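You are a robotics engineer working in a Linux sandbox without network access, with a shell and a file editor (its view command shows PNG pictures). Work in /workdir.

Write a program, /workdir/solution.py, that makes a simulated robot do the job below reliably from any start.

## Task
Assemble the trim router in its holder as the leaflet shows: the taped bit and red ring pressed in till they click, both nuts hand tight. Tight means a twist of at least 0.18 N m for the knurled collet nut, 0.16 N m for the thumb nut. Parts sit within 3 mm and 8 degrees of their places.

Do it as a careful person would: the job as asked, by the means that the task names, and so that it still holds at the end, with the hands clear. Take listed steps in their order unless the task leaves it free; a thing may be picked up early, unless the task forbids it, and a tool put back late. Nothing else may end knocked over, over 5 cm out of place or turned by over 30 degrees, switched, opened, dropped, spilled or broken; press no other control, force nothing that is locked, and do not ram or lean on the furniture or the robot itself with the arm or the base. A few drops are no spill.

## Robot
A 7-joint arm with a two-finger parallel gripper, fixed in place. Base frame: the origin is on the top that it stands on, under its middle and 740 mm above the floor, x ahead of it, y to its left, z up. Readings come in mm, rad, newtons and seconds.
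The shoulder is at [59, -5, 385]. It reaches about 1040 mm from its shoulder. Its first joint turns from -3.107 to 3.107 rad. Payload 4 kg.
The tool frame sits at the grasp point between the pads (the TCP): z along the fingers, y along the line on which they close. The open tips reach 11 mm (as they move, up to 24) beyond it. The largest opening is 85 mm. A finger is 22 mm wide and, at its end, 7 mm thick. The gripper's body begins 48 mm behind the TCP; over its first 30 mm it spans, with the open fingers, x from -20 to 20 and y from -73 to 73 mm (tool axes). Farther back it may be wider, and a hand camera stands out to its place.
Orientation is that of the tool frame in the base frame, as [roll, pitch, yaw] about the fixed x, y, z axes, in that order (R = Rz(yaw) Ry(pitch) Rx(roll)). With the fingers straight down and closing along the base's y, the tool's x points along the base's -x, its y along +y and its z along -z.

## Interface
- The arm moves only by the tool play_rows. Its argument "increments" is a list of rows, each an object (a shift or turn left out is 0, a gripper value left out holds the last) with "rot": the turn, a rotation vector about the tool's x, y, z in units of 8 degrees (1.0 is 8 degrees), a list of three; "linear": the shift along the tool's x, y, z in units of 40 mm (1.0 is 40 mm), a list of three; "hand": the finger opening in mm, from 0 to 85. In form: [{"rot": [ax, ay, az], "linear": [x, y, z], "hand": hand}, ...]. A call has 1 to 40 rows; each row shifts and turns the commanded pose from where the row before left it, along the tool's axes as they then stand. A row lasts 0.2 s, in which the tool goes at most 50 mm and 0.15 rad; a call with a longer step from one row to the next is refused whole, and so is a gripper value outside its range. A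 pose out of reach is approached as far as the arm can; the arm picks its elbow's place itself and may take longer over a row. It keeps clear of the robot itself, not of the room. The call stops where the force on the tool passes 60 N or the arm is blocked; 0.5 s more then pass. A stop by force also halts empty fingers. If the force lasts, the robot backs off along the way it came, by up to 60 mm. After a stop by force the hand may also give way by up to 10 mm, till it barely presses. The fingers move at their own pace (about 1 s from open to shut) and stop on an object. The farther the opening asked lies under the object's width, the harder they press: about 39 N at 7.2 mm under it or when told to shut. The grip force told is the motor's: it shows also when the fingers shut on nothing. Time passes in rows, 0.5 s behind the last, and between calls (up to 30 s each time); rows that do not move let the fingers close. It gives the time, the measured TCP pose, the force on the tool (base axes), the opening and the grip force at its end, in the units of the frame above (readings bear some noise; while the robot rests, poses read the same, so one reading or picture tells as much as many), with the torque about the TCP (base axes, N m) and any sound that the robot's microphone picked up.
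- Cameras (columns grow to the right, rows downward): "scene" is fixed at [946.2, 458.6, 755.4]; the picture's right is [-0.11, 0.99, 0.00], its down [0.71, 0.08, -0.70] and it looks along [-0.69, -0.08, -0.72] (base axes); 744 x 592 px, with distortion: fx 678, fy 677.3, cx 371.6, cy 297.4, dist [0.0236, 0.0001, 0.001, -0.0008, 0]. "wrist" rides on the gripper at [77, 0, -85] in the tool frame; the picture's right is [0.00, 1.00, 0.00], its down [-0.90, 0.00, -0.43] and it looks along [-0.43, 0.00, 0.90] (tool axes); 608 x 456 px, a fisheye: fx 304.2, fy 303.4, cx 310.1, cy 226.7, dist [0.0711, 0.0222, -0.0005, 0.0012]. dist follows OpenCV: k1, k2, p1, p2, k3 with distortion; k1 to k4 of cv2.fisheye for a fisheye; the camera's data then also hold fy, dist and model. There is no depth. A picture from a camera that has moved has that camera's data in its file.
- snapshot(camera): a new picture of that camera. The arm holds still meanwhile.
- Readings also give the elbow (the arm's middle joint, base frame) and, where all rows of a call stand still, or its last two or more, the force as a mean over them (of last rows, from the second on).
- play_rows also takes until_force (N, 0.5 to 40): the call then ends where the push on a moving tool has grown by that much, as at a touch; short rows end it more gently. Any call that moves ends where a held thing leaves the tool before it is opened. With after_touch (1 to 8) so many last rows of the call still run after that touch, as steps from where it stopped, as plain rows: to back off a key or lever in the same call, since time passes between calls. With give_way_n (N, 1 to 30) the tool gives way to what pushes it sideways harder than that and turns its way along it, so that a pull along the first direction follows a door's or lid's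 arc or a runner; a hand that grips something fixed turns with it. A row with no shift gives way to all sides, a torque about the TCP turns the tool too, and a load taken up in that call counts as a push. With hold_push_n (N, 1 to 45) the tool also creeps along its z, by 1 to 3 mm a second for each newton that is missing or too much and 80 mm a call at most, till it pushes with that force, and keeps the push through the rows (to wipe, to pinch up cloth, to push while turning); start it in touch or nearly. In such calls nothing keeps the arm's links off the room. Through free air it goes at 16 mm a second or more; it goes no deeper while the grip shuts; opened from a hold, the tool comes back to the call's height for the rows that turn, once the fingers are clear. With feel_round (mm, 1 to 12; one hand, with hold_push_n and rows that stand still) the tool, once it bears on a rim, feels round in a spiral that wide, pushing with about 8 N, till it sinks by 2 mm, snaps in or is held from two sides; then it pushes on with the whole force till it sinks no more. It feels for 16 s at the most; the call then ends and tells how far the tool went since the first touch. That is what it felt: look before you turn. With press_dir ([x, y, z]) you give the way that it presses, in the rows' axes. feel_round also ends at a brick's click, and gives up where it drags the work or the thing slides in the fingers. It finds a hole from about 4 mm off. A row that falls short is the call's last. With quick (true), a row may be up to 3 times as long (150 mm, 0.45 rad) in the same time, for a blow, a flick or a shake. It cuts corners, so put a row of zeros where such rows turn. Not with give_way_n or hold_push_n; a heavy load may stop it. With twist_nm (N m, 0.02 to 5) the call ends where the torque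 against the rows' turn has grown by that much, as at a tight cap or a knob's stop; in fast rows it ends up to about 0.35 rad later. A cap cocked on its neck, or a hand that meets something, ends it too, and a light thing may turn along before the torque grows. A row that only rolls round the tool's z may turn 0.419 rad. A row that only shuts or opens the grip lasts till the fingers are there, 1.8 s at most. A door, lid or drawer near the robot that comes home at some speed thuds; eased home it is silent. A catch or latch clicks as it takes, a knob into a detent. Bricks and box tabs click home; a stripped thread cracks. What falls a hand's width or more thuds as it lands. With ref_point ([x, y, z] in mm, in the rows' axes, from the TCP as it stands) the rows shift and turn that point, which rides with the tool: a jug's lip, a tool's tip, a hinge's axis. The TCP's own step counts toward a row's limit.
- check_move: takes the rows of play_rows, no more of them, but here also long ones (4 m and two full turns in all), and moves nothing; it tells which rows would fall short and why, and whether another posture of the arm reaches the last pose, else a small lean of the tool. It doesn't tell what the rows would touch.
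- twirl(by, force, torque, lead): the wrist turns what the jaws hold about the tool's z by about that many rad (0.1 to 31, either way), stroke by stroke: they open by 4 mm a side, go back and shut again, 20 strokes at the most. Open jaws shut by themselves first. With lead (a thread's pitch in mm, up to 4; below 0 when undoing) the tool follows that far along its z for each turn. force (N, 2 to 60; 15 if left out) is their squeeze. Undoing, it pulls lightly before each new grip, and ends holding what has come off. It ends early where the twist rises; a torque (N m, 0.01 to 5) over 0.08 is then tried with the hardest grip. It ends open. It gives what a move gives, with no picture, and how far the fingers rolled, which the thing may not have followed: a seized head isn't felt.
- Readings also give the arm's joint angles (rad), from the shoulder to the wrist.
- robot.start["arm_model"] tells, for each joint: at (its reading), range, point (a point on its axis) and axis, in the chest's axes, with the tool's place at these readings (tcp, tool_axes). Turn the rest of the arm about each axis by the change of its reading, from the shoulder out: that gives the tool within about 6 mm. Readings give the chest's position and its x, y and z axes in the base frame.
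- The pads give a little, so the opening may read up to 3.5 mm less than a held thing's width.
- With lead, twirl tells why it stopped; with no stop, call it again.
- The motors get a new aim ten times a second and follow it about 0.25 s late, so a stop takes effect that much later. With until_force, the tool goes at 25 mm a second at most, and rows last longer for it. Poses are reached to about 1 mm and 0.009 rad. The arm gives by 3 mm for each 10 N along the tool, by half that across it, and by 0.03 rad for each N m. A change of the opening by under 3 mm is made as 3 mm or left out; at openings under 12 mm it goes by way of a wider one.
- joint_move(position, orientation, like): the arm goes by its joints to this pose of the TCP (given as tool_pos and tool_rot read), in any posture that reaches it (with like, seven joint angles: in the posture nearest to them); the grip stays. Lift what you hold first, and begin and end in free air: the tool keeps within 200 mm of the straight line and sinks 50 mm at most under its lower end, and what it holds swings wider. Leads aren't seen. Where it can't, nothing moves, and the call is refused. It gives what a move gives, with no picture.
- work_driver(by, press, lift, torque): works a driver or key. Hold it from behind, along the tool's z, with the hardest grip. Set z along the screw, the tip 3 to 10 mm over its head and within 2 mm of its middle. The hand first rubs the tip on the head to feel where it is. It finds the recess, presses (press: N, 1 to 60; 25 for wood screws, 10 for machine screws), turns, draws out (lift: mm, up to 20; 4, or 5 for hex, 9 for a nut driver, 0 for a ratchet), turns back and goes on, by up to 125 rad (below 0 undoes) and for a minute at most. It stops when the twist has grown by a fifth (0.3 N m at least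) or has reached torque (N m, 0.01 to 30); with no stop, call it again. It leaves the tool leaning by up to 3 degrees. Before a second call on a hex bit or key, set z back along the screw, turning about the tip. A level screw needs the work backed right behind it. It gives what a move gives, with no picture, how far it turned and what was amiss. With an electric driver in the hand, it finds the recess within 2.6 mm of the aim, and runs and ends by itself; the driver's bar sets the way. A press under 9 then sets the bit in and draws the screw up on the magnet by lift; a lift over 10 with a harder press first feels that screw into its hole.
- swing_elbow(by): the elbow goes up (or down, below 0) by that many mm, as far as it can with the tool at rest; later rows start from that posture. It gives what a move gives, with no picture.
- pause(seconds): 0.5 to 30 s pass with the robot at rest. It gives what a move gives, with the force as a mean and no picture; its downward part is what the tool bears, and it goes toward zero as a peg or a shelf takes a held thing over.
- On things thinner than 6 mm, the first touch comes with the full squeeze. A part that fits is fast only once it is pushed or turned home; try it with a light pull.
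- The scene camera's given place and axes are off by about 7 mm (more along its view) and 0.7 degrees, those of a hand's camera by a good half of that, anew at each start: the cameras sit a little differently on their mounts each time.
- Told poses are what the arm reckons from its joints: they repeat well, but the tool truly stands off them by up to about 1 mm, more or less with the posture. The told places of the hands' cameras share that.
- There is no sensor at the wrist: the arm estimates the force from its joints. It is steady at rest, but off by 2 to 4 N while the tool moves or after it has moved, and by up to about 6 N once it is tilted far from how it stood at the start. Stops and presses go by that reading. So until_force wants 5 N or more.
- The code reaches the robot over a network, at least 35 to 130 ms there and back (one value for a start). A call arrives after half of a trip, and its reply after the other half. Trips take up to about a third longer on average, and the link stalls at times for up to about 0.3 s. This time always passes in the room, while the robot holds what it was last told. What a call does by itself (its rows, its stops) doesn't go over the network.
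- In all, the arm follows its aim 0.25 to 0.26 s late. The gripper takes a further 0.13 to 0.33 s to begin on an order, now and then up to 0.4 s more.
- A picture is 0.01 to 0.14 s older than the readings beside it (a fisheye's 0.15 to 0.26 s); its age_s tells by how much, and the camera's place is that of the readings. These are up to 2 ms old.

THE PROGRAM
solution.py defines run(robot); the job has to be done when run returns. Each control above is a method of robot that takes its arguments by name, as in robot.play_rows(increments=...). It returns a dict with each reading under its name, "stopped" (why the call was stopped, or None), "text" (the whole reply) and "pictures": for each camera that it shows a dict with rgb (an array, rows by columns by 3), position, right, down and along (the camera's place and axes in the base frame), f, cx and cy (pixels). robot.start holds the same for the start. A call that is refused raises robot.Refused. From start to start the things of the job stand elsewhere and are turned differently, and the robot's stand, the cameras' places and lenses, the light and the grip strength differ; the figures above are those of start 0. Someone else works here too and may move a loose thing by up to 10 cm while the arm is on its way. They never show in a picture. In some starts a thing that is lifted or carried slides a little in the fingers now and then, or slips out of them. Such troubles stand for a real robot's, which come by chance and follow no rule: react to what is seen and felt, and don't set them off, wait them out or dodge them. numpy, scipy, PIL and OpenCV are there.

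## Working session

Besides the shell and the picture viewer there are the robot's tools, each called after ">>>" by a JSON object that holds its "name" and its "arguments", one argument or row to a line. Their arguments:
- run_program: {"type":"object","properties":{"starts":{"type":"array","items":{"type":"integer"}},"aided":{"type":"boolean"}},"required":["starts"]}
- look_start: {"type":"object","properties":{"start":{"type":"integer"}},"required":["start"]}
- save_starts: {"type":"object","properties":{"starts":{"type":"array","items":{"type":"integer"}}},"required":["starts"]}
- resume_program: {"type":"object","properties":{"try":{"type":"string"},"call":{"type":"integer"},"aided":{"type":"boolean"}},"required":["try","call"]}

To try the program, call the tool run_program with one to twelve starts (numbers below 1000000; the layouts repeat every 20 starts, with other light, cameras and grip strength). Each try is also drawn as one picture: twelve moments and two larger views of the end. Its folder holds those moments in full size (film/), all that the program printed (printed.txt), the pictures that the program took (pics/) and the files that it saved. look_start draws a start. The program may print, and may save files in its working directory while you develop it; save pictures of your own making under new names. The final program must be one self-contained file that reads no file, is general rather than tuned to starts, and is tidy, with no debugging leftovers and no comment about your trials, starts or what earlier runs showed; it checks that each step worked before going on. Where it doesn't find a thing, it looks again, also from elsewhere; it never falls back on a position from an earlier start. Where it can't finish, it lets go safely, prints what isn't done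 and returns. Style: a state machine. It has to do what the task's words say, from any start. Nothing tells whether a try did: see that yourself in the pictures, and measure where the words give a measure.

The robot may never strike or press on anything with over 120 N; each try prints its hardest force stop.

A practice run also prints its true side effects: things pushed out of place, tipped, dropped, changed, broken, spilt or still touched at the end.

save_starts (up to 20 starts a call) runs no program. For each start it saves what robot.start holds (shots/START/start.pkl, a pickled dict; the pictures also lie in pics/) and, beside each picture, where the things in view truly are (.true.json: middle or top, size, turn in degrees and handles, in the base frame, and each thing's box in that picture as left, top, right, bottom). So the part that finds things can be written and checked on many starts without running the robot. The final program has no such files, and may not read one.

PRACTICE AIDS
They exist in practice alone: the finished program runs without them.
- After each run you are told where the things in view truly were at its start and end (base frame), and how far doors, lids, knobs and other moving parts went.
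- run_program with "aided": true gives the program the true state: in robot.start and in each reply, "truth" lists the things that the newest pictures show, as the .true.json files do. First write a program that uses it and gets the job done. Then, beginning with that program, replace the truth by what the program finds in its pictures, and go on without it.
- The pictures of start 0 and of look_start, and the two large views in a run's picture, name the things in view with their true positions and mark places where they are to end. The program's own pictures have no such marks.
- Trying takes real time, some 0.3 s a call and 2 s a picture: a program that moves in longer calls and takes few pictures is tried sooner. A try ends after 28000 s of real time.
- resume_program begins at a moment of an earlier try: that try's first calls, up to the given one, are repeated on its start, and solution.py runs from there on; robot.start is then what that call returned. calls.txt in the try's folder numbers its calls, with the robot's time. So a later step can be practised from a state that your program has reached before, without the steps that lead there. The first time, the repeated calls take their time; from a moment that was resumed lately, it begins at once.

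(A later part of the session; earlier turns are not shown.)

```bash
cd /workdir; cat src/d_parts.py; cat src/e_bench.py
```

```text
# ------------------------------------------------------------------------ parts

@dataclass(eq=False)
class Part:
    """A part to be fitted.

    It belongs at `seat` in the frame of its `mate`. Counted from there, it first meets the mate
    at the height `entry` and has gone in far enough to be let go at the height `inside`.
    Without a mate, it is only to be moved out of the way.
    The pads take it across `width` at `pinch`, and their tips go `bite` mm lower; when it lies
    on its side, they take it at its round `waist`.
    `sides` is the number of turns in which it fits, 0 for a round part.
    A part that clicks is pressed with the fingers `press` mm apart; a nut is tight at `twist`.
    Held where it should be in the fingers, it shows at least the share `match` of its edges.
    """
    name: str
    shape: Shape
    mate: str
    seat: tuple
    entry: float
    inside: float
    width: float
    pinch: tuple
    bite: float
    sides: int = 0
    grips: tuple = tuple(np.arange(24) * np.pi / 12)
    waist: tuple = None
    lies: bool = False
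    press: float = None
    twist: float = None
    match: float = 0.4


LENGTHWISE, CROSSWISE = (0, np.pi), (np.pi / 2, -np.pi / 2)
STEPS = (
    Part("collet", COLLET, "motor", (0, 0, 144), 18, 9, 11.5, (0, 0, 19), 4.5, waist=(0, 0, 14)),
    Part("collet nut", COLLET_NUT, "motor", (0, 0, 152), 15, 6.5, 25.6, (0, 0, 10), 7.5,
         waist=(0, 0, 12), twist=0.18),
    Part("bit", BIT, "motor", (0, 0, 144), 26.5, 15, 13.6, (0, 0, 35), 5.5,
         waist=(0, 0, 35), lies=True, press=0),
    Part("collar", COLLAR, "motor", (0, 0, 81.2), 56, 41, 59.1, (0, 0, 11), 3, 1),
    Part("base", BASE, "motor", (15.2, 0, 95), 42, 2.5, 58, (-8, 0, 83), 6, 1, LENGTHWISE,
         waist=(-15.2, 0, 22), match=0.27),
    Part("sole plate", PLATE, "base", (0, 0, 86), 32, 2.5, 58, (0, 0, 3), 2, 1, LENGTHWISE),
    Part("ring", RING, "sole plate", (-15.1, 0, 0), 6, 7.5, 31, (0, 0, 3), 2.1, press=18),
    Part("fence", FENCE, "base", (38, 0, 92), 26, 2.5, 24, (0, 0, 7), 5, 2, CROSSWISE),
    Part("thumb nut", THUMB_NUT, "fence", (0, 0, 14), 12, 8.5, 27, (0, 0, 10), 7.5,
         waist=(0, 0, 12), twist=0.16),
)

# The loose things, the easiest to tell first, with the heights at which they are laid out.
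LOOSE = {
    "base": (BASE, 0), "collar": (COLLAR, 0), "sole plate": (PLATE, 16), "ring": (RING, 16),
    "block": (BLOCK, 0), "fence": (FENCE, 0), "thumb nut": (THUMB_NUT, 0),
    "collet nut": (COLLET_NUT, 0), "bit": (BIT, 0), "collet": (COLLET, 0),
}


def upright(body):
    return tilt_of(body.pose) < 5 * DEGREE


def on_side(body):
    return np.sin(tilt_of(body.pose)) > 0.85


def seats(part, mate):
    """The poses in which the part is assembled."""
    count = part.sides or 24
    return [mate.pose @ frame(part.seat, Z * 2 * np.pi * i / count) for i in range(count)]


# --------------------------------------------------------------------- planning

# Ways to take a part: the tool's lean and its skew to the part, in degrees, and its shift aside.
STRAIGHT = [(0, 0, 0)]
SLANTED = [(45, 0, 5), (-38, 0, -5)]
TURNING = list(itertools.product((54, -36, 14, -14), [0], (0, 4, -4, 7.5, -7.5)))
AWKWARD = list(itertools.product((0, 8, -8, 14, -14, 20, -20, 26, -26, 34, -34, 45, -38),
                                 (0, 15, -15, 30, -30), (0, 4, -4, 7.5, -7.5)))
LEAST_HOLD = 3.6


@dataclass
class Plan:
    """How a part is to be moved from `start`: to its seat if `final`, else to a better place.

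    `approach` and `grasp` are the tool in the part's frame before and after the fingers shut.
    A plan without a grasp is to shove the part along the table.
    """
    start: np.ndarray
    approach: np.ndarray
    grasp: np.ndarray
    opening: float
    room: float
    goal: np.ndarray = None
    final: bool = False


def grasp_at(point, heading, lean, aside, width):
    """The tool leant about its closing axis, with the end of its pads at this point."""
    return tool_pose(point, heading) @ turned(Y, lean) @ frame((aside, 0, -tip_reach(width)))


def bites(part, body, ways):
    """The ways that get hold of the part, the best first, each with the place for the pads' end."""
    point, found = placed(body.pose, part.waist if on_side(body) else part.pinch), []
    for lean, skew, aside in ways:
        rise = np.sin(lean * DEGREE)
        depth = min(part.bite if upright(body) and not lean else 8,
                    point[2] - body.bottom - 0.9 - 11 * abs(rise) + aside * rise)
        hold = depth + (2.2 if on_side(body) else body.top - point[2])
        if hold > LEAST_HOLD:
            cost = abs(lean) + 1.5 * abs(skew) + 1.2 * abs(aside) - 5 * min(hold, 6)
            found.append((cost, lean * DEGREE, skew * DEGREE, aside, point - depth * Z))
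    return [way[1:] for way in sorted(found, key=lambda way: way[0])]


def room_for(tool, width, obstacles, rise=60):
    """The hand's room on the way down to a tool pose; below zero if it can't get there."""
    hand = hand_shape(round(width))
    if not (reachable(tool) and reachable(raised(tool, rise))) or Body(hand, tool).bottom < 0.3:
        return -1.0
    return min(Body(hand, raised(tool, height)).gap(obstacles, floor=-30)
               for height in np.linspace(2, rise, 4))


def pick_ups(part, body, obstacles, ways):
    """Plans, still without a goal, that get the fingers round the part as it stands or lies."""
    level = body.levelled()
    obstacles = [other for other in obstacles if other.top > body.bottom + 2.5]
    if not on_side(level):
        headings = yaw_of(level.pose) + np.array(part.grips)
    elif part.waist:
        headings = np.arctan2(level.pose[1, 2], level.pose[0, 2]) + np.array(LENGTHWISE)
    else:
        return
    for lean, skew, aside, point in bites(part, level, ways):
        span = part.width / np.cos(skew) + 30 * np.tan(abs(skew))
        if span > 78 or (skew and len(headings) > 2):
            continue
        plans = []
        for heading in headings:
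            grasp, approach = (inverse(level.pose) @ grasp_at(point, way, lean, aside, part.width)
                               for way in (heading, heading + skew))
            if Body(hand_shape(round(span)), body.pose @ approach).gap(obstacles, -30) < 0:
                continue
            for opening in (min(span + 14, 85), span + 7):
                room = room_for(body.pose @ approach, opening, obstacles)
                if room > 1.5 and room_for(body.pose @ approach, opening, [body]) > 1:
                    plans.append(Plan(body.pose, approach, grasp, opening, room))
                    break
        yield from sorted(plans, key=lambda plan: -min(plan.room, 12))


def plan_seating(part, body, mate, obstacles):
    """The best plan that takes the part straight to its seat, or None."""
    if mate is None or body.askew or not (upright(body) or part.lies):
        return None
    options = []
    for plan in pick_ups(part, body, obstacles, STRAIGHT if upright(body) else SLANTED):
        first = stance_of(body.pose @ plan.approach)
        for goal in seats(part, mate) if plan.grasp[2, 2] < 0 else ():
            tool = goal @ plan.grasp
            if reachable(tool) and reachable(raised(tool, part.entry + 40)):
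                last, wrist = stance_of(tool), placed(tool, -HAND * Z)
                elbowroom = min(250, *(other.distance(wrist) for other in obstacles))
                cost = (0.5 * abs(first[5]) + abs(last[5]) + 0.3 * abs(first[5] - last[5])
                        + abs(last[1] - 480) / 100 - min(plan.room, 15) / 4 - elbowroom / 80
                        + 3 * abs(plan.grasp[0, 0]) * (part.shape is COLLAR))
                options.append((cost, replace(plan, goal=goal, final=True)))
    axis = mate.pose[:2, 3]
    around = [other for other in obstacles if norm(other.pose[:2, 3] - axis) > 60]
    for _, plan in sorted(options, key=lambda option: option[0]):
        if room_for(plan.goal @ plan.grasp, plan.opening, around, part.entry + 40) > 10:
            return plan
    return None


def quarter_turns(part, body, obstacles):
    """Ways to turn a toppled part a quarter toward upright: a pick-up and the part so turned."""
    level = body.levelled()
    for plan in pick_ups(part, body, obstacles, TURNING):
        for hinge in np.outer((1, -1), (level.pose @ plan.grasp)[:3, 1]):
            goal = level.spun(hinge * np.pi / 2).levelled().grounded()
            tool = goal.pose @ plan.grasp
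            if (tilt_of(goal.pose) < tilt_of(level.pose) - 1 and tool[2, 2] < -0.5
                    and Body(hand_shape(round(part.width)), tool).bottom > 0.5):
                yield plan, goal


def handy(part, body, mate, obstacles):
    """Whether the fingers would have ample room to seat the part from here, or to turn it up."""
    if upright(body) or part.lies:
        plans = [plan_seating(part, body, mate, obstacles)]
    else:
        plans = (plan for plan, _ in quarter_turns(part, body, obstacles))
    return any(plan and plan.room > 10 for plan in plans)


def plan_set_down(part, level, plan, mate, obstacles, spots):
    """The plan completed by a spot from which the work on the part can go on, or None.

    `level` is the part as it is to lie, apart from its place and yaw. Without a `mate`, any free
    spot will do.
    """
    attitude = frame(-level.middle * (1, 1, 0)) @ level.grounded().pose
    centre = np.mean(spots, axis=0)
    spots = sorted(spots, key=lambda spot: norm((spot - level.middle)[:2]) + norm(spot - centre)
                   + 2 * abs(norm((spot - SHOULDER)[:2]) - 500))
    free = (spot for spot in spots
            if min(other.distance(spot + 5 * Z) for other in obstacles) > part.shape.radius + 22)
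    for spot in itertools.islice(free, 0, 60, 3):
        goals = [frame(spot, Z * yaw) @ attitude for yaw in np.arange(12) * np.pi / 6]
        for goal in sorted(goals, key=lambda goal: abs(stance_of(goal @ plan.grasp)[5])):
            landings = [Body(part.shape, goal).spun(Z * yaw) for yaw in (-0.15, 0.15)]
            if room_for(goal @ plan.grasp, plan.opening, obstacles) > 10 and (
                    mate is None or all(handy(part, body, mate, obstacles) for body in landings)):
                return replace(plan, goal=goal, final=False)
    return None


def shovers(body, heading, level):
    """Tool poses with the shut fingers just behind the body, their tips at this level."""
    way, skin = placed(turned(Z, heading), X), body.skin
    met = skin[np.abs(skin[:, 2] - level - 6) < 9]
    middle = (met.min(axis=0) + met.max(axis=0)) / 2
    aside = np.cross(Z, way) * min(np.ptp(met @ np.cross(Z, way)) / 4, 6)
    leans = [placed(turned(Z, i * np.pi / 4), X * lean * DEGREE)
             for lean, count in ((0, 1), (14, 8), (28, 8)) for i in range(count)]
    turns = sorted(range(24), key=lambda turn: min(turn % 6, -turn % 6))
    for lean, turn, side in itertools.product(leans, turns, (0, 1, -1)):
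        tool = tool_pose((0, 0, 0), heading + turn * np.pi / 12, lean)
        hand = Body(hand_shape(0), tool)
        tips = hand.skin[hand.skin[:, 2] < hand.bottom + 15]
        at = middle + side * aside - (tips.min(axis=0) + tips.max(axis=0)) / 2
        at += way * ((met @ way).min() - ((tips + at) @ way).max() - 3)
        yield frame(np.r_[at[:2], level - hand.bottom]) @ tool


def plan_shove(part, body, obstacles, spots):
    """A plan to shove the part along the table to where the fingers get round it, or None.

    A part that leans or stands on edge is shoved at its top, so that it falls flat.
    """
    falls = body.askew or (on_side(body) and not part.waist)
    flat = body.levelled(None if part.waist else 0).grounded()
    tight = min(body.gap(obstacles, -30) - 1, 3)
    for length, heading in itertools.product((25, 45, 75, 110), np.arange(24) * np.pi / 12):
        shifts = [frame(placed(turned(Z, heading), far * X)) for far in np.linspace(0, length, 6)]
        end = Body(part.shape, shifts[-1] @ flat.pose)
        if (any(Body(part.shape, shift @ body.pose).gap(obstacles, -30) < tight for shift in shifts)
                or norm((spots - end.middle)[:, :2]).min() > 40 or end.gap(obstacles, -30) < tight
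                or all(plan.room < 6 for plan in pick_ups(part, end, obstacles, AWKWARD[:75:15]))):
            continue
        for tool in shovers(body, heading, body.top - 4 if falls else body.bottom + 1.5):
            if (all(room_for(shift @ tool, 0, obstacles) > 2 for shift in shifts)
                    and room_for(tool, 0, [body]) > 1):
                goal = shifts[-1] @ body.pose
                return Plan(body.pose, inverse(body.pose) @ tool, None, 0, 0, goal)
    return None


def plan_move(part, body, mate, obstacles, spots):
    """A plan for the part's next move, to its seat or else to a better place; or None."""
    level = body.levelled()
    toppled = not (upright(level) or part.lies)
    turns = itertools.islice(quarter_turns(part, body, obstacles), 8 * toppled)
    shifts = itertools.islice(pick_ups(part, body, obstacles, AWKWARD), 12)
    moves = itertools.chain(turns, ((first, level) for first in shifts))
    set_downs = (plan_set_down(part, goal, first, mate, obstacles, spots) for first, goal in moves)
    return (plan_seating(part, body, mate, obstacles) or next(filter(None, set_downs), None)
            or plan_shove(part, body, obstacles, spots))


# ------------------------------------------------------------------------ bench

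class Bench:
    """What stands where, as the cameras have shown it. `fitted` names what the router holds."""

    def __init__(self, arm):
        self.arm = arm
        self.things = {"stand": Body(STAND, np.eye(4))}
        self.fitted = ["motor"]
        self.spots, self.last_seen = [], {}

    def but(self, *names):
        return [body for name, body in self.things.items() if name not in names]

    @property
    def axis(self):
        return self.things["motor"].pose[:3, 3]

    @property
    def top(self):
        return max(self.things[name].top for name in self.fitted)

    def swung(self, yaw):
        """A turn about the motor's axis."""
        return frame(self.axis, Z * yaw) @ frame(-self.axis)

    def view(self, point, distance, offset, through=(), facing=None):
        """A picture of a point from `distance` mm behind it, with the TCP `offset` mm aside.

        The things named in `through` and those at the point may stand in the line of sight.
        """
        arm, azimuth, options = self.arm, bearing(point), []
        screens = [body for body in self.but(*through) if body.distance(point) > 5]
        outward = np.array([np.sin(azimuth), -np.cos(azimuth), 0])
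        leans, rolls = (0, 15, -15, 30, -30, 42), range(-150, 151, 15)
        for lean, roll, farther in itertools.product(leans, rolls, (0, 40, 90, 150)):
            pose = tool_pose(point, azimuth + roll * DEGREE, outward * lean * DEGREE)
            if facing is None:
                swing = abs(roll * DEGREE - arm.joints[6]) + 0.3 * abs(roll * DEGREE)
            else:
                swing = 2 * abs(wrapped(azimuth + roll * DEGREE - facing))
            options.append((swing + abs(lean) / 8 + farther / 12,
                            pose @ frame((offset, 0, -distance - farther))))
        poses = (pose for _, pose in sorted(options, key=lambda option: option[0])
                 if reachable(pose, 0.3) and arm.hand(pose, 85).gap(self.but()) > 14
                 and in_sight(point, placed(pose, CAMERA), screens))
        for pose in itertools.islice(poses, 0, 30, 5):
            with contextlib.suppress(NoWay):
                arm.travel(pose, self.but())
                arm.set_hand(85)
                return arm.shot()
        raise NoWay("there is no place to look from")

    def looks_for_holder(self):
        """Pictures that may show the holder: those at hand, then with the hand turned round."""
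        arm = self.arm
        yield [Shot(picture) for picture in arm.robot.start["pictures"].values()]
        here = stance_of(arm.pose)
        for roll, lean in itertools.product((0, 1.2, 2.4, -1.2, -2.4), (0, 25 * DEGREE)):
            heading = here[0] + roll
            stance = np.r_[here[:3], -lean * np.sin(heading), lean * np.cos(heading), roll]
            if reachable(pose_of(stance)) and arm.gap(pose_of(stance), self.but()) > 20:
                arm.travel(pose_of(stance), self.but())
                yield [arm.shot(), Shot(arm.robot.snapshot(camera="scene")["pictures"]["scene"])]

    def place_motor(self, holder):
        self.things.update(holder=holder, motor=Body(MOTOR, holder.pose))
        self.arm.open_side = bearing(self.axis)

    def circle(self):
        """Pictures from all round the motor: six from high up, then four from close by."""
        arm, shots, sure = self.arm, [], False
        side = DEGREE * np.copysign(1, arm.joints[6])
        stations = [(roll, 110, 300) for roll in (140, 85, 30, -30, -85, -140)]
        stations += [(-100, -76, 215), (-30, 25, 205), (40, -76, 215), (110, 25, 205)]
        for roll, offset, height in stations:
            heading = bearing(self.axis) + side * roll
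            at = self.axis + offset * np.array([np.cos(heading), np.sin(heading), 0]) + height * Z
            pose = tool_pose(at, bearing(at) + side * roll)
            if arm.gap(pose, self.but()) > 15 and (sure or offset > 100):
                arm.travel(pose, self.but())
                shots.append(arm.shot())
                if not sure and (sure := find_holder(shots[-1:])):
                    self.place_motor(sure)
        if not sure:
            raise Setback("the motor is not where it seemed to be")
        return shots

    def survey(self):
        """Finds the motor, sets the hand camera right by it, and finds all the rest."""
        holder = next(filter(None, map(find_holder, self.looks_for_holder())), None)
        if holder is None:
            raise Setback("the motor is not to be seen")
        self.place_motor(holder)
        shots = self.circle()
        self.place_motor(find_holder(shots))
        holder, motor = self.things["holder"], self.things["motor"]
        mount = calibrate(shots, holder, motor)
        if min(holder.match, motor.match) < 0.45:
            raise Setback("the pictures of the motor don't agree")
        self.arm.mount = mount
        ribs = [fit(Body(RIB, motor.pose @ turned(Z, i * np.pi / 2)), shots, (1, 1, 0, 0, 0, 0),
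                    [Body(Shape(*MOTOR.solids[:3]), motor.pose)]) for i in range(4)]
        quarters = np.argmax([rib.match for rib in ribs])
        self.things["motor"] = fit(Body(MOTOR, motor.pose @ turned(Z, quarters * np.pi / 2)), shots,
                                   (1, 1, 0, 0, 0, 0.03))
        if leaflet := find_leaflet(shots, self.axis):
            self.things["leaflet"] = leaflet
        for name, (shape, level) in LOOSE.items():
            attitude = raised(shape.attitudes[0], level)
            if body := detect(shape, attitude, shots, self.axis, 500, self.but(name)):
                self.things[name] = body
        for name in LOOSE:
            if name not in self.things and not self.look_for(name, self.axis) and name != "block":
                raise Impasse(f"the {name} is not to be seen")
        self.add_rest(shots)
        self.mark_out()

    def add_rest(self, shots):
        """Finds the rest, which lies lengthwise under the sole plate."""
        plate = self.things["sole plate"]
        if plate.pose[2, 3] > 10:
            rests = [Body(REST, plate.pose @ frame((x, 0, -16))) for x in range(-36, 37, 6)]
            self.things["rest"] = best_fit(rests, shots[:6], (3, 1, 0, 0, 0, 0), self.but("rest"))

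    def mark_out(self):
        """Takes the table to be no larger than what stands on it, with a wall right behind."""
        standing = self.but("stand", "wall", "leaflet")
        hull = cv2.convexHull(np.vstack([body.skin[:, :2] for body in standing]).astype(np.float32))
        grid = self.axis[:2] + np.array(list(itertools.product(range(-500, 500, 25), repeat=2)))
        self.spots = [np.r_[at, 0] for at in grid if cv2.pointPolygonTest(hull, at, True) > 20]
        if leaflet := self.things.get("leaflet"):
            sides = [self.things["holder"].pose @ turned(Z, i * np.pi / 2) for i in range(4)]
            axes = max(sides, key=lambda side: side[:3, 1] @ leaflet.pose[:3, 1])
            skins = placed(inverse(axes), np.vstack([body.skin for body in [leaflet, *standing]]))
            self.things["wall"] = Body(WALL, axes @ frame(skins[:, 1].max() * Y))

    def lose(self, name, place):
        self.things.pop(name, None)
        self.last_seen[name] = place

    def examine(self, name):
        """Looks at a thing from three sides to learn how it lies. False if it isn't there."""
        shape, place, shots = self.things[name].shape, self.things[name].middle, []
        for roll, offset in ((-1.3, 10), (0, -65), (1.3, 10)):
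            with contextlib.suppress(NoWay):
                facing = bearing(place) + roll
                shots.append(self.view(place, 65 + shape.radius, offset, [name], facing))
        self.lose(name, place)
        if len(shots) > 1 and (body := settle(shape, shots, place, self.but())):
            self.things[name] = body
        return name in self.things

    def look_for(self, name, place):
        """Finds a loose thing anew from high up: round this place first, then all over."""
        self.lose(name, place)
        around = [self.axis + placed(turned(Z, bearing(self.axis) + i * np.pi / 3), 230 * X)
                  for i in range(6)]
        tried = []
        for centre in [place * (1, 1, 0), *sorted(around, key=lambda other: norm(other - place))]:
            try:
                shots = [self.view(centre, 250, offset, self.things, bearing(centre) + roll)
                         for roll, offset in ((-1.4, 20), (0, -60), (1.4, 20))]
            except NoWay:
                continue
            new = (body for body in traces(LOOSE[name][0], shots, centre, 280, self.but())
                   if norm((body.middle - self.axis)[:2]) < 450
                   and all(norm(body.middle - other) > 30 for other in tried))
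            for body in itertools.islice(new, 3):
                tried.append(body.middle)
                self.things[name] = body
                if self.examine(name):
                    return True
        self.lose(name, place)
        return False

    def keep_track(self, shot, but):
        """Finds the loose things again that this picture misses in their places; True if any."""
        missed = []
        for name in (LOOSE.keys() & self.things.keys()) - {*self.fitted, but}:
            body, others = self.things[name], self.but(name)
            if (shot.pixel_size(body.middle) < 1.1 and in_view(body, shot, others) > 0.8
                    and paint_share(body, [shot], others) < 0.15):
                missed.append(name)
        for name in missed:
            self.look_for(name, self.things[name].middle)
        return bool(missed)

    def follow_turn(self, shots):
        """Measures the router again, whose pieces have some play about the motor's axis."""
        name = next(name for name in ("sole plate", "base", "motor") if name in self.fitted)
        body = self.things[name]
        yaws = [0] if name == "motor" else np.arange(-7.5, 8, 2.5) * DEGREE
        best = best_fit([Body(body.shape, self.swung(yaw) @ body.pose) for yaw in yaws], shots,
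                        (1, 1, 0, 0, 0, 0.03), self.but(name))
        if best.match > 0.3:
            change = best.pose @ inverse(body.pose)
            for other in [name] if name == "motor" else self.fitted[self.fitted.index("base"):]:
                self.things[other].pose = change @ self.things[other].pose

    def measure(self, part):
        """A close picture of a loose part, which is found in it; None if it isn't there."""
        body = self.things[part.name]
        shot = self.view(placed(body.pose, part.pinch), 100 if part.shape is BASE else 85, -65,
                         [part.name])
        others = self.but(part.name)
        attitude = frame(-body.pose[:3, 3] * (1, 1, 0)) @ body.pose
        there = search(part.shape, [body.pose], shot, 6, resting_spread(part, body), others)
        near = detect(part.shape, attitude, [shot], body.middle, part.shape.radius + 45, others)
        if near is None and there.match < 0.55:
            return None
        body = near if near and near.match > there.match else there
        if part.shape is COLLAR:
            body = turned_to_slit(body, [shot])
        self.things[part.name] = fit(body, [shot], resting_spread(part, body), others)
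        return shot


def in_sight(point, eye, bodies):
    sight = np.linspace(point, eye, 40)[4:]
    return all(body.distance(sight).min() > 5 for body in bodies)


def resting_spread(part, body):
    """How a part that rests on something may differ from its estimate."""
    return 4, 4, 0.4, 0, 0, 0.1 * bool(part.sides or not upright(body))
```

```bash
cd /workdir; cat src/f_job.py
```

```text
# ---------------------------------------------------------------- state machine

SETBACKS_PER_STEP = 12
STATES_PER_STEP = 90
TWIST_MARGIN = 0.16
PRESS_LIMIT = 52.0


class State(enum.Enum):
    SURVEY = "survey"
    FIND = "find"
    MAKE_ROOM = "make_room"
    SHOVE = "shove"
    PICK = "pick"
    SET_DOWN = "set_down"
    CARRY = "carry"
    SEAT = "seat"
    INSPECT = "inspect"
    PRESS = "press"
    TIGHTEN = "tighten"
    RECOVER = "recover"
    FINISH = "finish"


class Job:
    """The state machine. Each state is a method that returns the next state.

    The part in hand is `disturbed` once it may no longer lie as it was laid out, `engaged` once
    it has clicked or been turned onto its thread, so that it must not be pulled at, and
    `fastened` once it has been pressed home or is tight.
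    """

    def __init__(self, robot):
        self.robot, self.arm = robot, Arm(robot)
        self.bench = Bench(self.arm)
        self.todo = list(STEPS)
        self.plan = self.close_up = None
        self.disturbed = self.engaged = self.fastened = False
        self.setbacks = self.moves = 0

    @property
    def part(self):
        return self.todo[0]

    @property
    def body(self):
        return self.bench.things[self.part.name]

    @property
    def mate(self):
        return self.bench.things.get(self.part.mate)

    def run(self):
        state = State.SURVEY
        while state is not None:
            try:
                self.moves += 1
                state = getattr(self, state.value)()
            except (Setback, self.robot.Refused) as trouble:
                print(f"{self.part.name}, {state.value}: {trouble}")
                self.setbacks += getattr(trouble, "weight", 1)
                state = State.RECOVER
            if state and (self.setbacks > SETBACKS_PER_STEP or self.moves > STATES_PER_STEP):
                state = State.FINISH

    def tool_for(self, height):
        """The tool's pose that holds the part this high above the plan's goal."""
        return raised(self.plan.goal, height) @ inverse(self.arm.load.pose)

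    def height(self):
        return self.arm.held().middle[2] - placed(self.plan.goal, self.part.shape.middle)[2]

    def let_go(self, pose):
        """Opens the fingers, leaving the part at this pose, and lifts them off it."""
        self.bench.things[self.part.name] = Body(self.part.shape, pose)
        self.arm.load = None
        self.arm.set_hand(self.plan.opening)
        if self.arm.hand(raised(self.arm.pose, 30)).gap([self.body]) < 0:
            self.arm.go(self.arm.aim @ frame(-55 * Z), 25)
        self.arm.rise(max(self.body.top, self.bench.top * self.plan.final) + 15)
        if self.mate is None:
            self.todo.pop(0)

    def check_grip(self):
        """Looks at the part in the fingers and takes note if it has slid."""
        arm = self.arm
        shot, expected = arm.shot(), arm.held()
        held = best_fit([Body(expected.shape, raised(expected.pose, -z)) for z in (0, 2.5, 5, 8)],
                        [shot], (0.5, 0.3, 1.5, 0, 0.05, 0), axes=arm.pose)
        swing = norm(turn_of(inverse(expected.pose) @ held.pose))
        if held.match < self.part.match or swing > 6 * DEGREE:
            raise Setback("it has shifted in the fingers")
        if abs(drop := expected.middle[2] - held.middle[2]) > 1.5:
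            arm.load.pose = inverse(arm.pose) @ raised(expected.pose, -drop)

    def hover(self):
        """Brings the hand over the part and looks once more; the tool pose to go down to."""
        arm, plan, body = self.arm, self.plan, self.body
        others, spread = self.bench.but(self.part.name), resting_spread(self.part, body)
        tool = body.pose @ plan.approach
        above = raised(tool, body.top + 22 - arm.hand(tool, plan.opening).bottom)
        if arm.hand(above, 85).gap(others) < 5:
            arm.set_hand(max(plan.opening, 30))
        arm.travel(above, self.bench.but())
        shots = [self.close_up, arm.shot()]
        again = fit(body, shots[1:], spread, others)
        if again.match < 0.3 or norm(again.middle - body.middle) > 2.5:
            raise Setback("it has moved")
        body.pose = fit(body, shots, spread, others).pose
        arm.set_hand(plan.opening)
        arm.go(raised(body.pose @ plan.approach, above[2, 3] - tool[2, 3] - 17))
        return body.pose @ plan.approach

    def reach_down(self, tool):
        arm = self.arm
        if arm.feel(raised(tool, 3)) or arm.feel(tool):
            if arm.pose[2, 3] - tool[2, 3] > 2.5:
                raise Setback("the fingers met something on the way down")
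            arm.go(raised(arm.pose, 0.8))

    def over_part(self, tips, width, roll):
        """Brings the tool over the part on the router; the pose with its tips at this height."""
        arm, bench = self.arm, self.bench
        at = np.r_[self.body.middle[:2], tips + tip_reach(width)]
        tool = tool_pose(at, bearing(at) + roll)
        arm.travel(raised(tool, max(bench.top, self.body.top) + 22 - tips), bench.but())
        arm.set_hand(width)
        arm.go(raised(tool, self.body.top + 4 - tips))
        return tool

    # The states

    def survey(self):
        self.arm.set_hand(85)
        self.bench.survey()
        return State.FIND

    def find(self):
        """Measures where the part is and plans its next move."""
        part, bench = self.part, self.bench
        if self.disturbed and part.name in bench.things:
            bench.examine(part.name)
        self.disturbed = True
        if not (part.name in bench.things or bench.look_for(part.name, bench.last_seen[part.name])):
            raise Impasse("it is not to be seen")
        self.close_up = bench.measure(part)
        if self.close_up is None:
            bench.lose(part.name, self.body.middle)
            raise Setback("it was not in its place")
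        if bench.keep_track(self.close_up, part.name):
            raise Setback("things round it were moved")
        if self.engaged and self.plan and norm((self.body.pose - self.plan.goal)[:3, 3]) < 9:
            return State.INSPECT
        self.plan = plan_move(part, self.body, self.mate, bench.but(part.name), bench.spots)
        if self.plan is None:
            return State.MAKE_ROOM
        return State.SHOVE if self.plan.grasp is None else State.PICK

    def make_room(self):
        """The fingers can't get at the part: has the nearest loose part moved aside first."""
        things = self.bench.things
        if self.mate is None:
            raise Impasse(f"the {self.todo.pop(0).name} is in the way and can't be moved")
        gaps = {step: self.body.gap([things[step.name]], -30)
                for step in self.todo[1:] if step.name in things}
        if min(gaps.values(), default=30) > 25:
            raise Impasse("the fingers can't get at it")
        self.todo.insert(0, replace(min(gaps, key=gaps.get), mate=None))
        return State.FIND

    def shove(self):
        arm, tool = self.arm, self.hover()
        self.reach_down(tool)
        start = arm.pose
        arm.feel(frame((self.plan.goal - self.body.pose)[:3, 3] * (1, 1, 0)) @ start, force=9)
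        shift = (arm.pose - start)[:3, 3] * (1, 1, 0)
        back = frame(-4 * shift / max(norm(shift), 1))
        arm.go(back @ arm.pose)
        self.let_go(back @ frame(shift) @ self.body.pose)
        return State.FIND

    def pick(self):
        arm, part, tool = self.arm, self.part, self.hover()
        self.reach_down(tool)
        arm.set_hand(part.width - 9)
        if not arm.grips(part.width):
            raise Setback("the fingers missed it")
        local = inverse(arm.pose) @ tool @ inverse(self.plan.grasp)
        local[1, 3] -= placed(local @ self.plan.grasp, Z * tip_reach(part.width))[1]
        arm.load, arm.clicks = Body(part.shape, local), 0
        self.engaged = self.fastened = False
        self.bench.lose(part.name, self.body.middle)
        arm.go(raised(arm.pose, 35), 20)
        return State.CARRY if self.plan.final else State.SET_DOWN

    def set_down(self):
        """Puts the part on the table; from higher up if it was turned, as it may hang lower."""
        arm, plan = self.arm, self.plan
        turns = abs(tilt_of(plan.goal) - tilt_of(plan.start)) > 30 * DEGREE
        arm.travel(self.tool_for(25 + turns * self.part.shape.radius), self.bench.but())
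        arm.feel(self.tool_for(14))
        arm.feel(self.tool_for(-4), step=2)
        self.let_go(self.plan.goal)
        return State.FIND

    def carry(self):
        arm, bench = self.arm, self.bench
        self.check_grip()
        above = self.tool_for(bench.top + 20 - self.plan.goal[2, 3])
        arm.skim(above, bench.but())
        arm.travel(above, bench.but())
        self.check_grip()
        arm.go(self.tool_for(self.part.entry + 8))
        self.check_grip()
        return State.SEAT

    def seat(self):
        """Lowers the part into its mate, feeling round in a spiral if it stands on the rim."""
        arm, part, plan = self.arm, self.part, self.plan
        goal = plan.goal
        for i in range(16):
            aside = 0.6 * np.sqrt(i) * np.array([np.cos(2.4 * i), np.sin(2.4 * i), 0])
            swing = bool(part.sides) * (0, 1.5, -1.5)[i % 3] * DEGREE
            plan.goal = frame(aside) @ self.bench.swung(swing) @ goal
            arm.go(self.tool_for(max(self.height(), part.entry - 3) + 3 if i else part.entry + 4))
            arm.feel(self.tool_for(part.inside - 4.5), step=2)
            if self.height() < part.inside:
                self.let_go(goal)
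                return State.INSPECT
        raise Setback("it does not go in")

    def inspect(self):
        """Measures how the part sits on the router and decides what it still needs."""
        part, bench = self.part, self.bench
        router = [*bench.fitted, part.name]
        point = np.r_[self.body.middle[:2], max(bench.top, self.body.top)]
        facing = yaw_of(bench.things["motor"].pose) - np.pi / 2 + 0.4 * (self.setbacks % 3)
        shots = [bench.view(point, 45, 20, router, facing), bench.view(point, 50, -50, router)]
        bench.follow_turn(shots)
        seat = min(seats(part, self.mate),
                   key=lambda pose: norm(turn_of(inverse(pose) @ self.body.pose)))
        spread = (1, 1, 2, 0.03, 0.03, 0.03 * bool(part.sides))
        poses = [raised(seat, height) for height in np.arange(0, part.entry + 3, 2.5)]
        poses += [bench.swung(yaw * DEGREE) @ seat for yaw in (-3, 3) if part.sides]
        others = bench.but(part.name)
        body = best_fit([Body(part.shape, pose) for pose in poses], shots, spread, others)
        bench.things[part.name] = body
        miss = body.middle - placed(seat, part.shape.middle)
        askew = norm(turn_of(inverse(seat) @ body.pose))
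        if body.match * min(1, 5 * paint_share(body, shots, others)) < 0.35:
            raise Setback("it is not to be seen in its place")
        if norm(miss[:2]) > 2.4 or askew > 6 * DEGREE or miss[2] > part.inside:
            raise Setback("it does not sit right")
        home = miss[2] < 2
        if (part.twist or part.press is not None) and not (self.fastened and home):
            self.setbacks += self.fastened
            return State.TIGHTEN if part.twist else State.PRESS
        if not home:
            raise Setback("it is not home")
        bench.fitted.append(self.todo.pop(0).name)
        self.disturbed = self.engaged = self.fastened = False
        self.setbacks = self.moves = 0
        return State.FIND if self.todo else State.FINISH

    def press(self):
        """Presses the part with the finger tips till it clicks."""
        arm, part = self.arm, self.part
        tool = self.over_part(self.body.top, part.press, 0)
        arm.feel(raised(tool, -part.inside - 4), step=2)
        touch = arm.aim
        for _ in range(22):
            if arm.clicks or arm.force[2] > PRESS_LIMIT:
                break
            arm.push(2.2)
        self.engaged = bool(arm.clicks)
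        self.fastened = self.engaged or arm.force[2] > PRESS_LIMIT
        arm.go(raised(touch, 5), 8)
        arm.rise(max(self.bench.top, self.body.top) + 15)
        return State.INSPECT

    def tighten(self):
        """Screws the nut down. It is tight once a fresh, centred grip meets the twist at once."""
        arm, part = self.arm, self.part
        tips = placed(self.body.pose, part.pinch)[2] - part.bite
        tool, rolled, stopped = self.over_part(tips, part.width + 14, 1.0), 0.0, None
        self.engaged = True
        while rolled < 55 and not stopped:
            if arm.feel(tool_pose(tool[:3, 3] - Z * rolled / (2 * np.pi), yaw_of(arm.pose))):
                break
            stopped = arm.note(self.robot.twirl(by=12, force=15, torque=part.twist + TWIST_MARGIN,
                                                lead=1.0))
            rolled += arm.reply["fingers rolled"]
        self.fastened = "torque" in (stopped or "") and rolled < 0.7
        arm.rise(max(self.bench.top, self.body.top) + 15)
        return State.INSPECT

    def recover(self):
        """After a setback: gets the hand free, with what it still holds bound for the table."""
        arm, part, bench = self.arm, self.part, self.bench
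        if not bench.spots:
            return State.SURVEY
        at_router = norm((arm.pose[:3, 3] - bench.axis)[:2]) < 60
        if arm.load and arm.grips(part.width):
            arm.rise(bench.top + 15 if at_router else 25)
            rest = self.plan.start if self.plan.final else self.plan.goal
            back = replace(self.plan, grasp=inverse(arm.load.pose), goal=rest, final=False)
            self.plan = plan_set_down(part, Body(part.shape, rest), back, None, bench.but(),
                                      bench.spots) or back
            return State.SET_DOWN
        lost, arm.load = arm.load and arm.held(), None
        if arm.reply["finger_force"] > 3 or arm.width < part.width:
            arm.set_hand(self.plan.opening if self.plan else arm.width)
        arm.rise(bench.top + 15 if at_router else arm.hand().bottom + 40)
        if lost and self.plan.final and norm((lost.pose - self.plan.goal)[:2, 3]) < 5:
            bench.things[part.name] = Body(part.shape, self.plan.goal)
            return State.INSPECT
        if lost:
            bench.lose(part.name, lost.middle)
        return State.FIND

    def finish(self):
        """Puts down what the hand may still hold, lifts it clear and tells how far the job got."""
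        arm = self.arm
        with contextlib.suppress(Setback, self.robot.Refused):
            if arm.load and arm.grips(self.part.width):
                arm.feel(raised(arm.pose, -arm.held().bottom - 3))
                arm.set_hand(arm.width + 12)
            arm.load = None
            arm.rise(arm.hand().bottom + 50)
        if self.todo:
            print("Not done:", ", ".join(part.name for part in self.todo if part.mate))
        else:
            print("The router is assembled.")
        return None


def run(robot):
    Job(robot).run()
```

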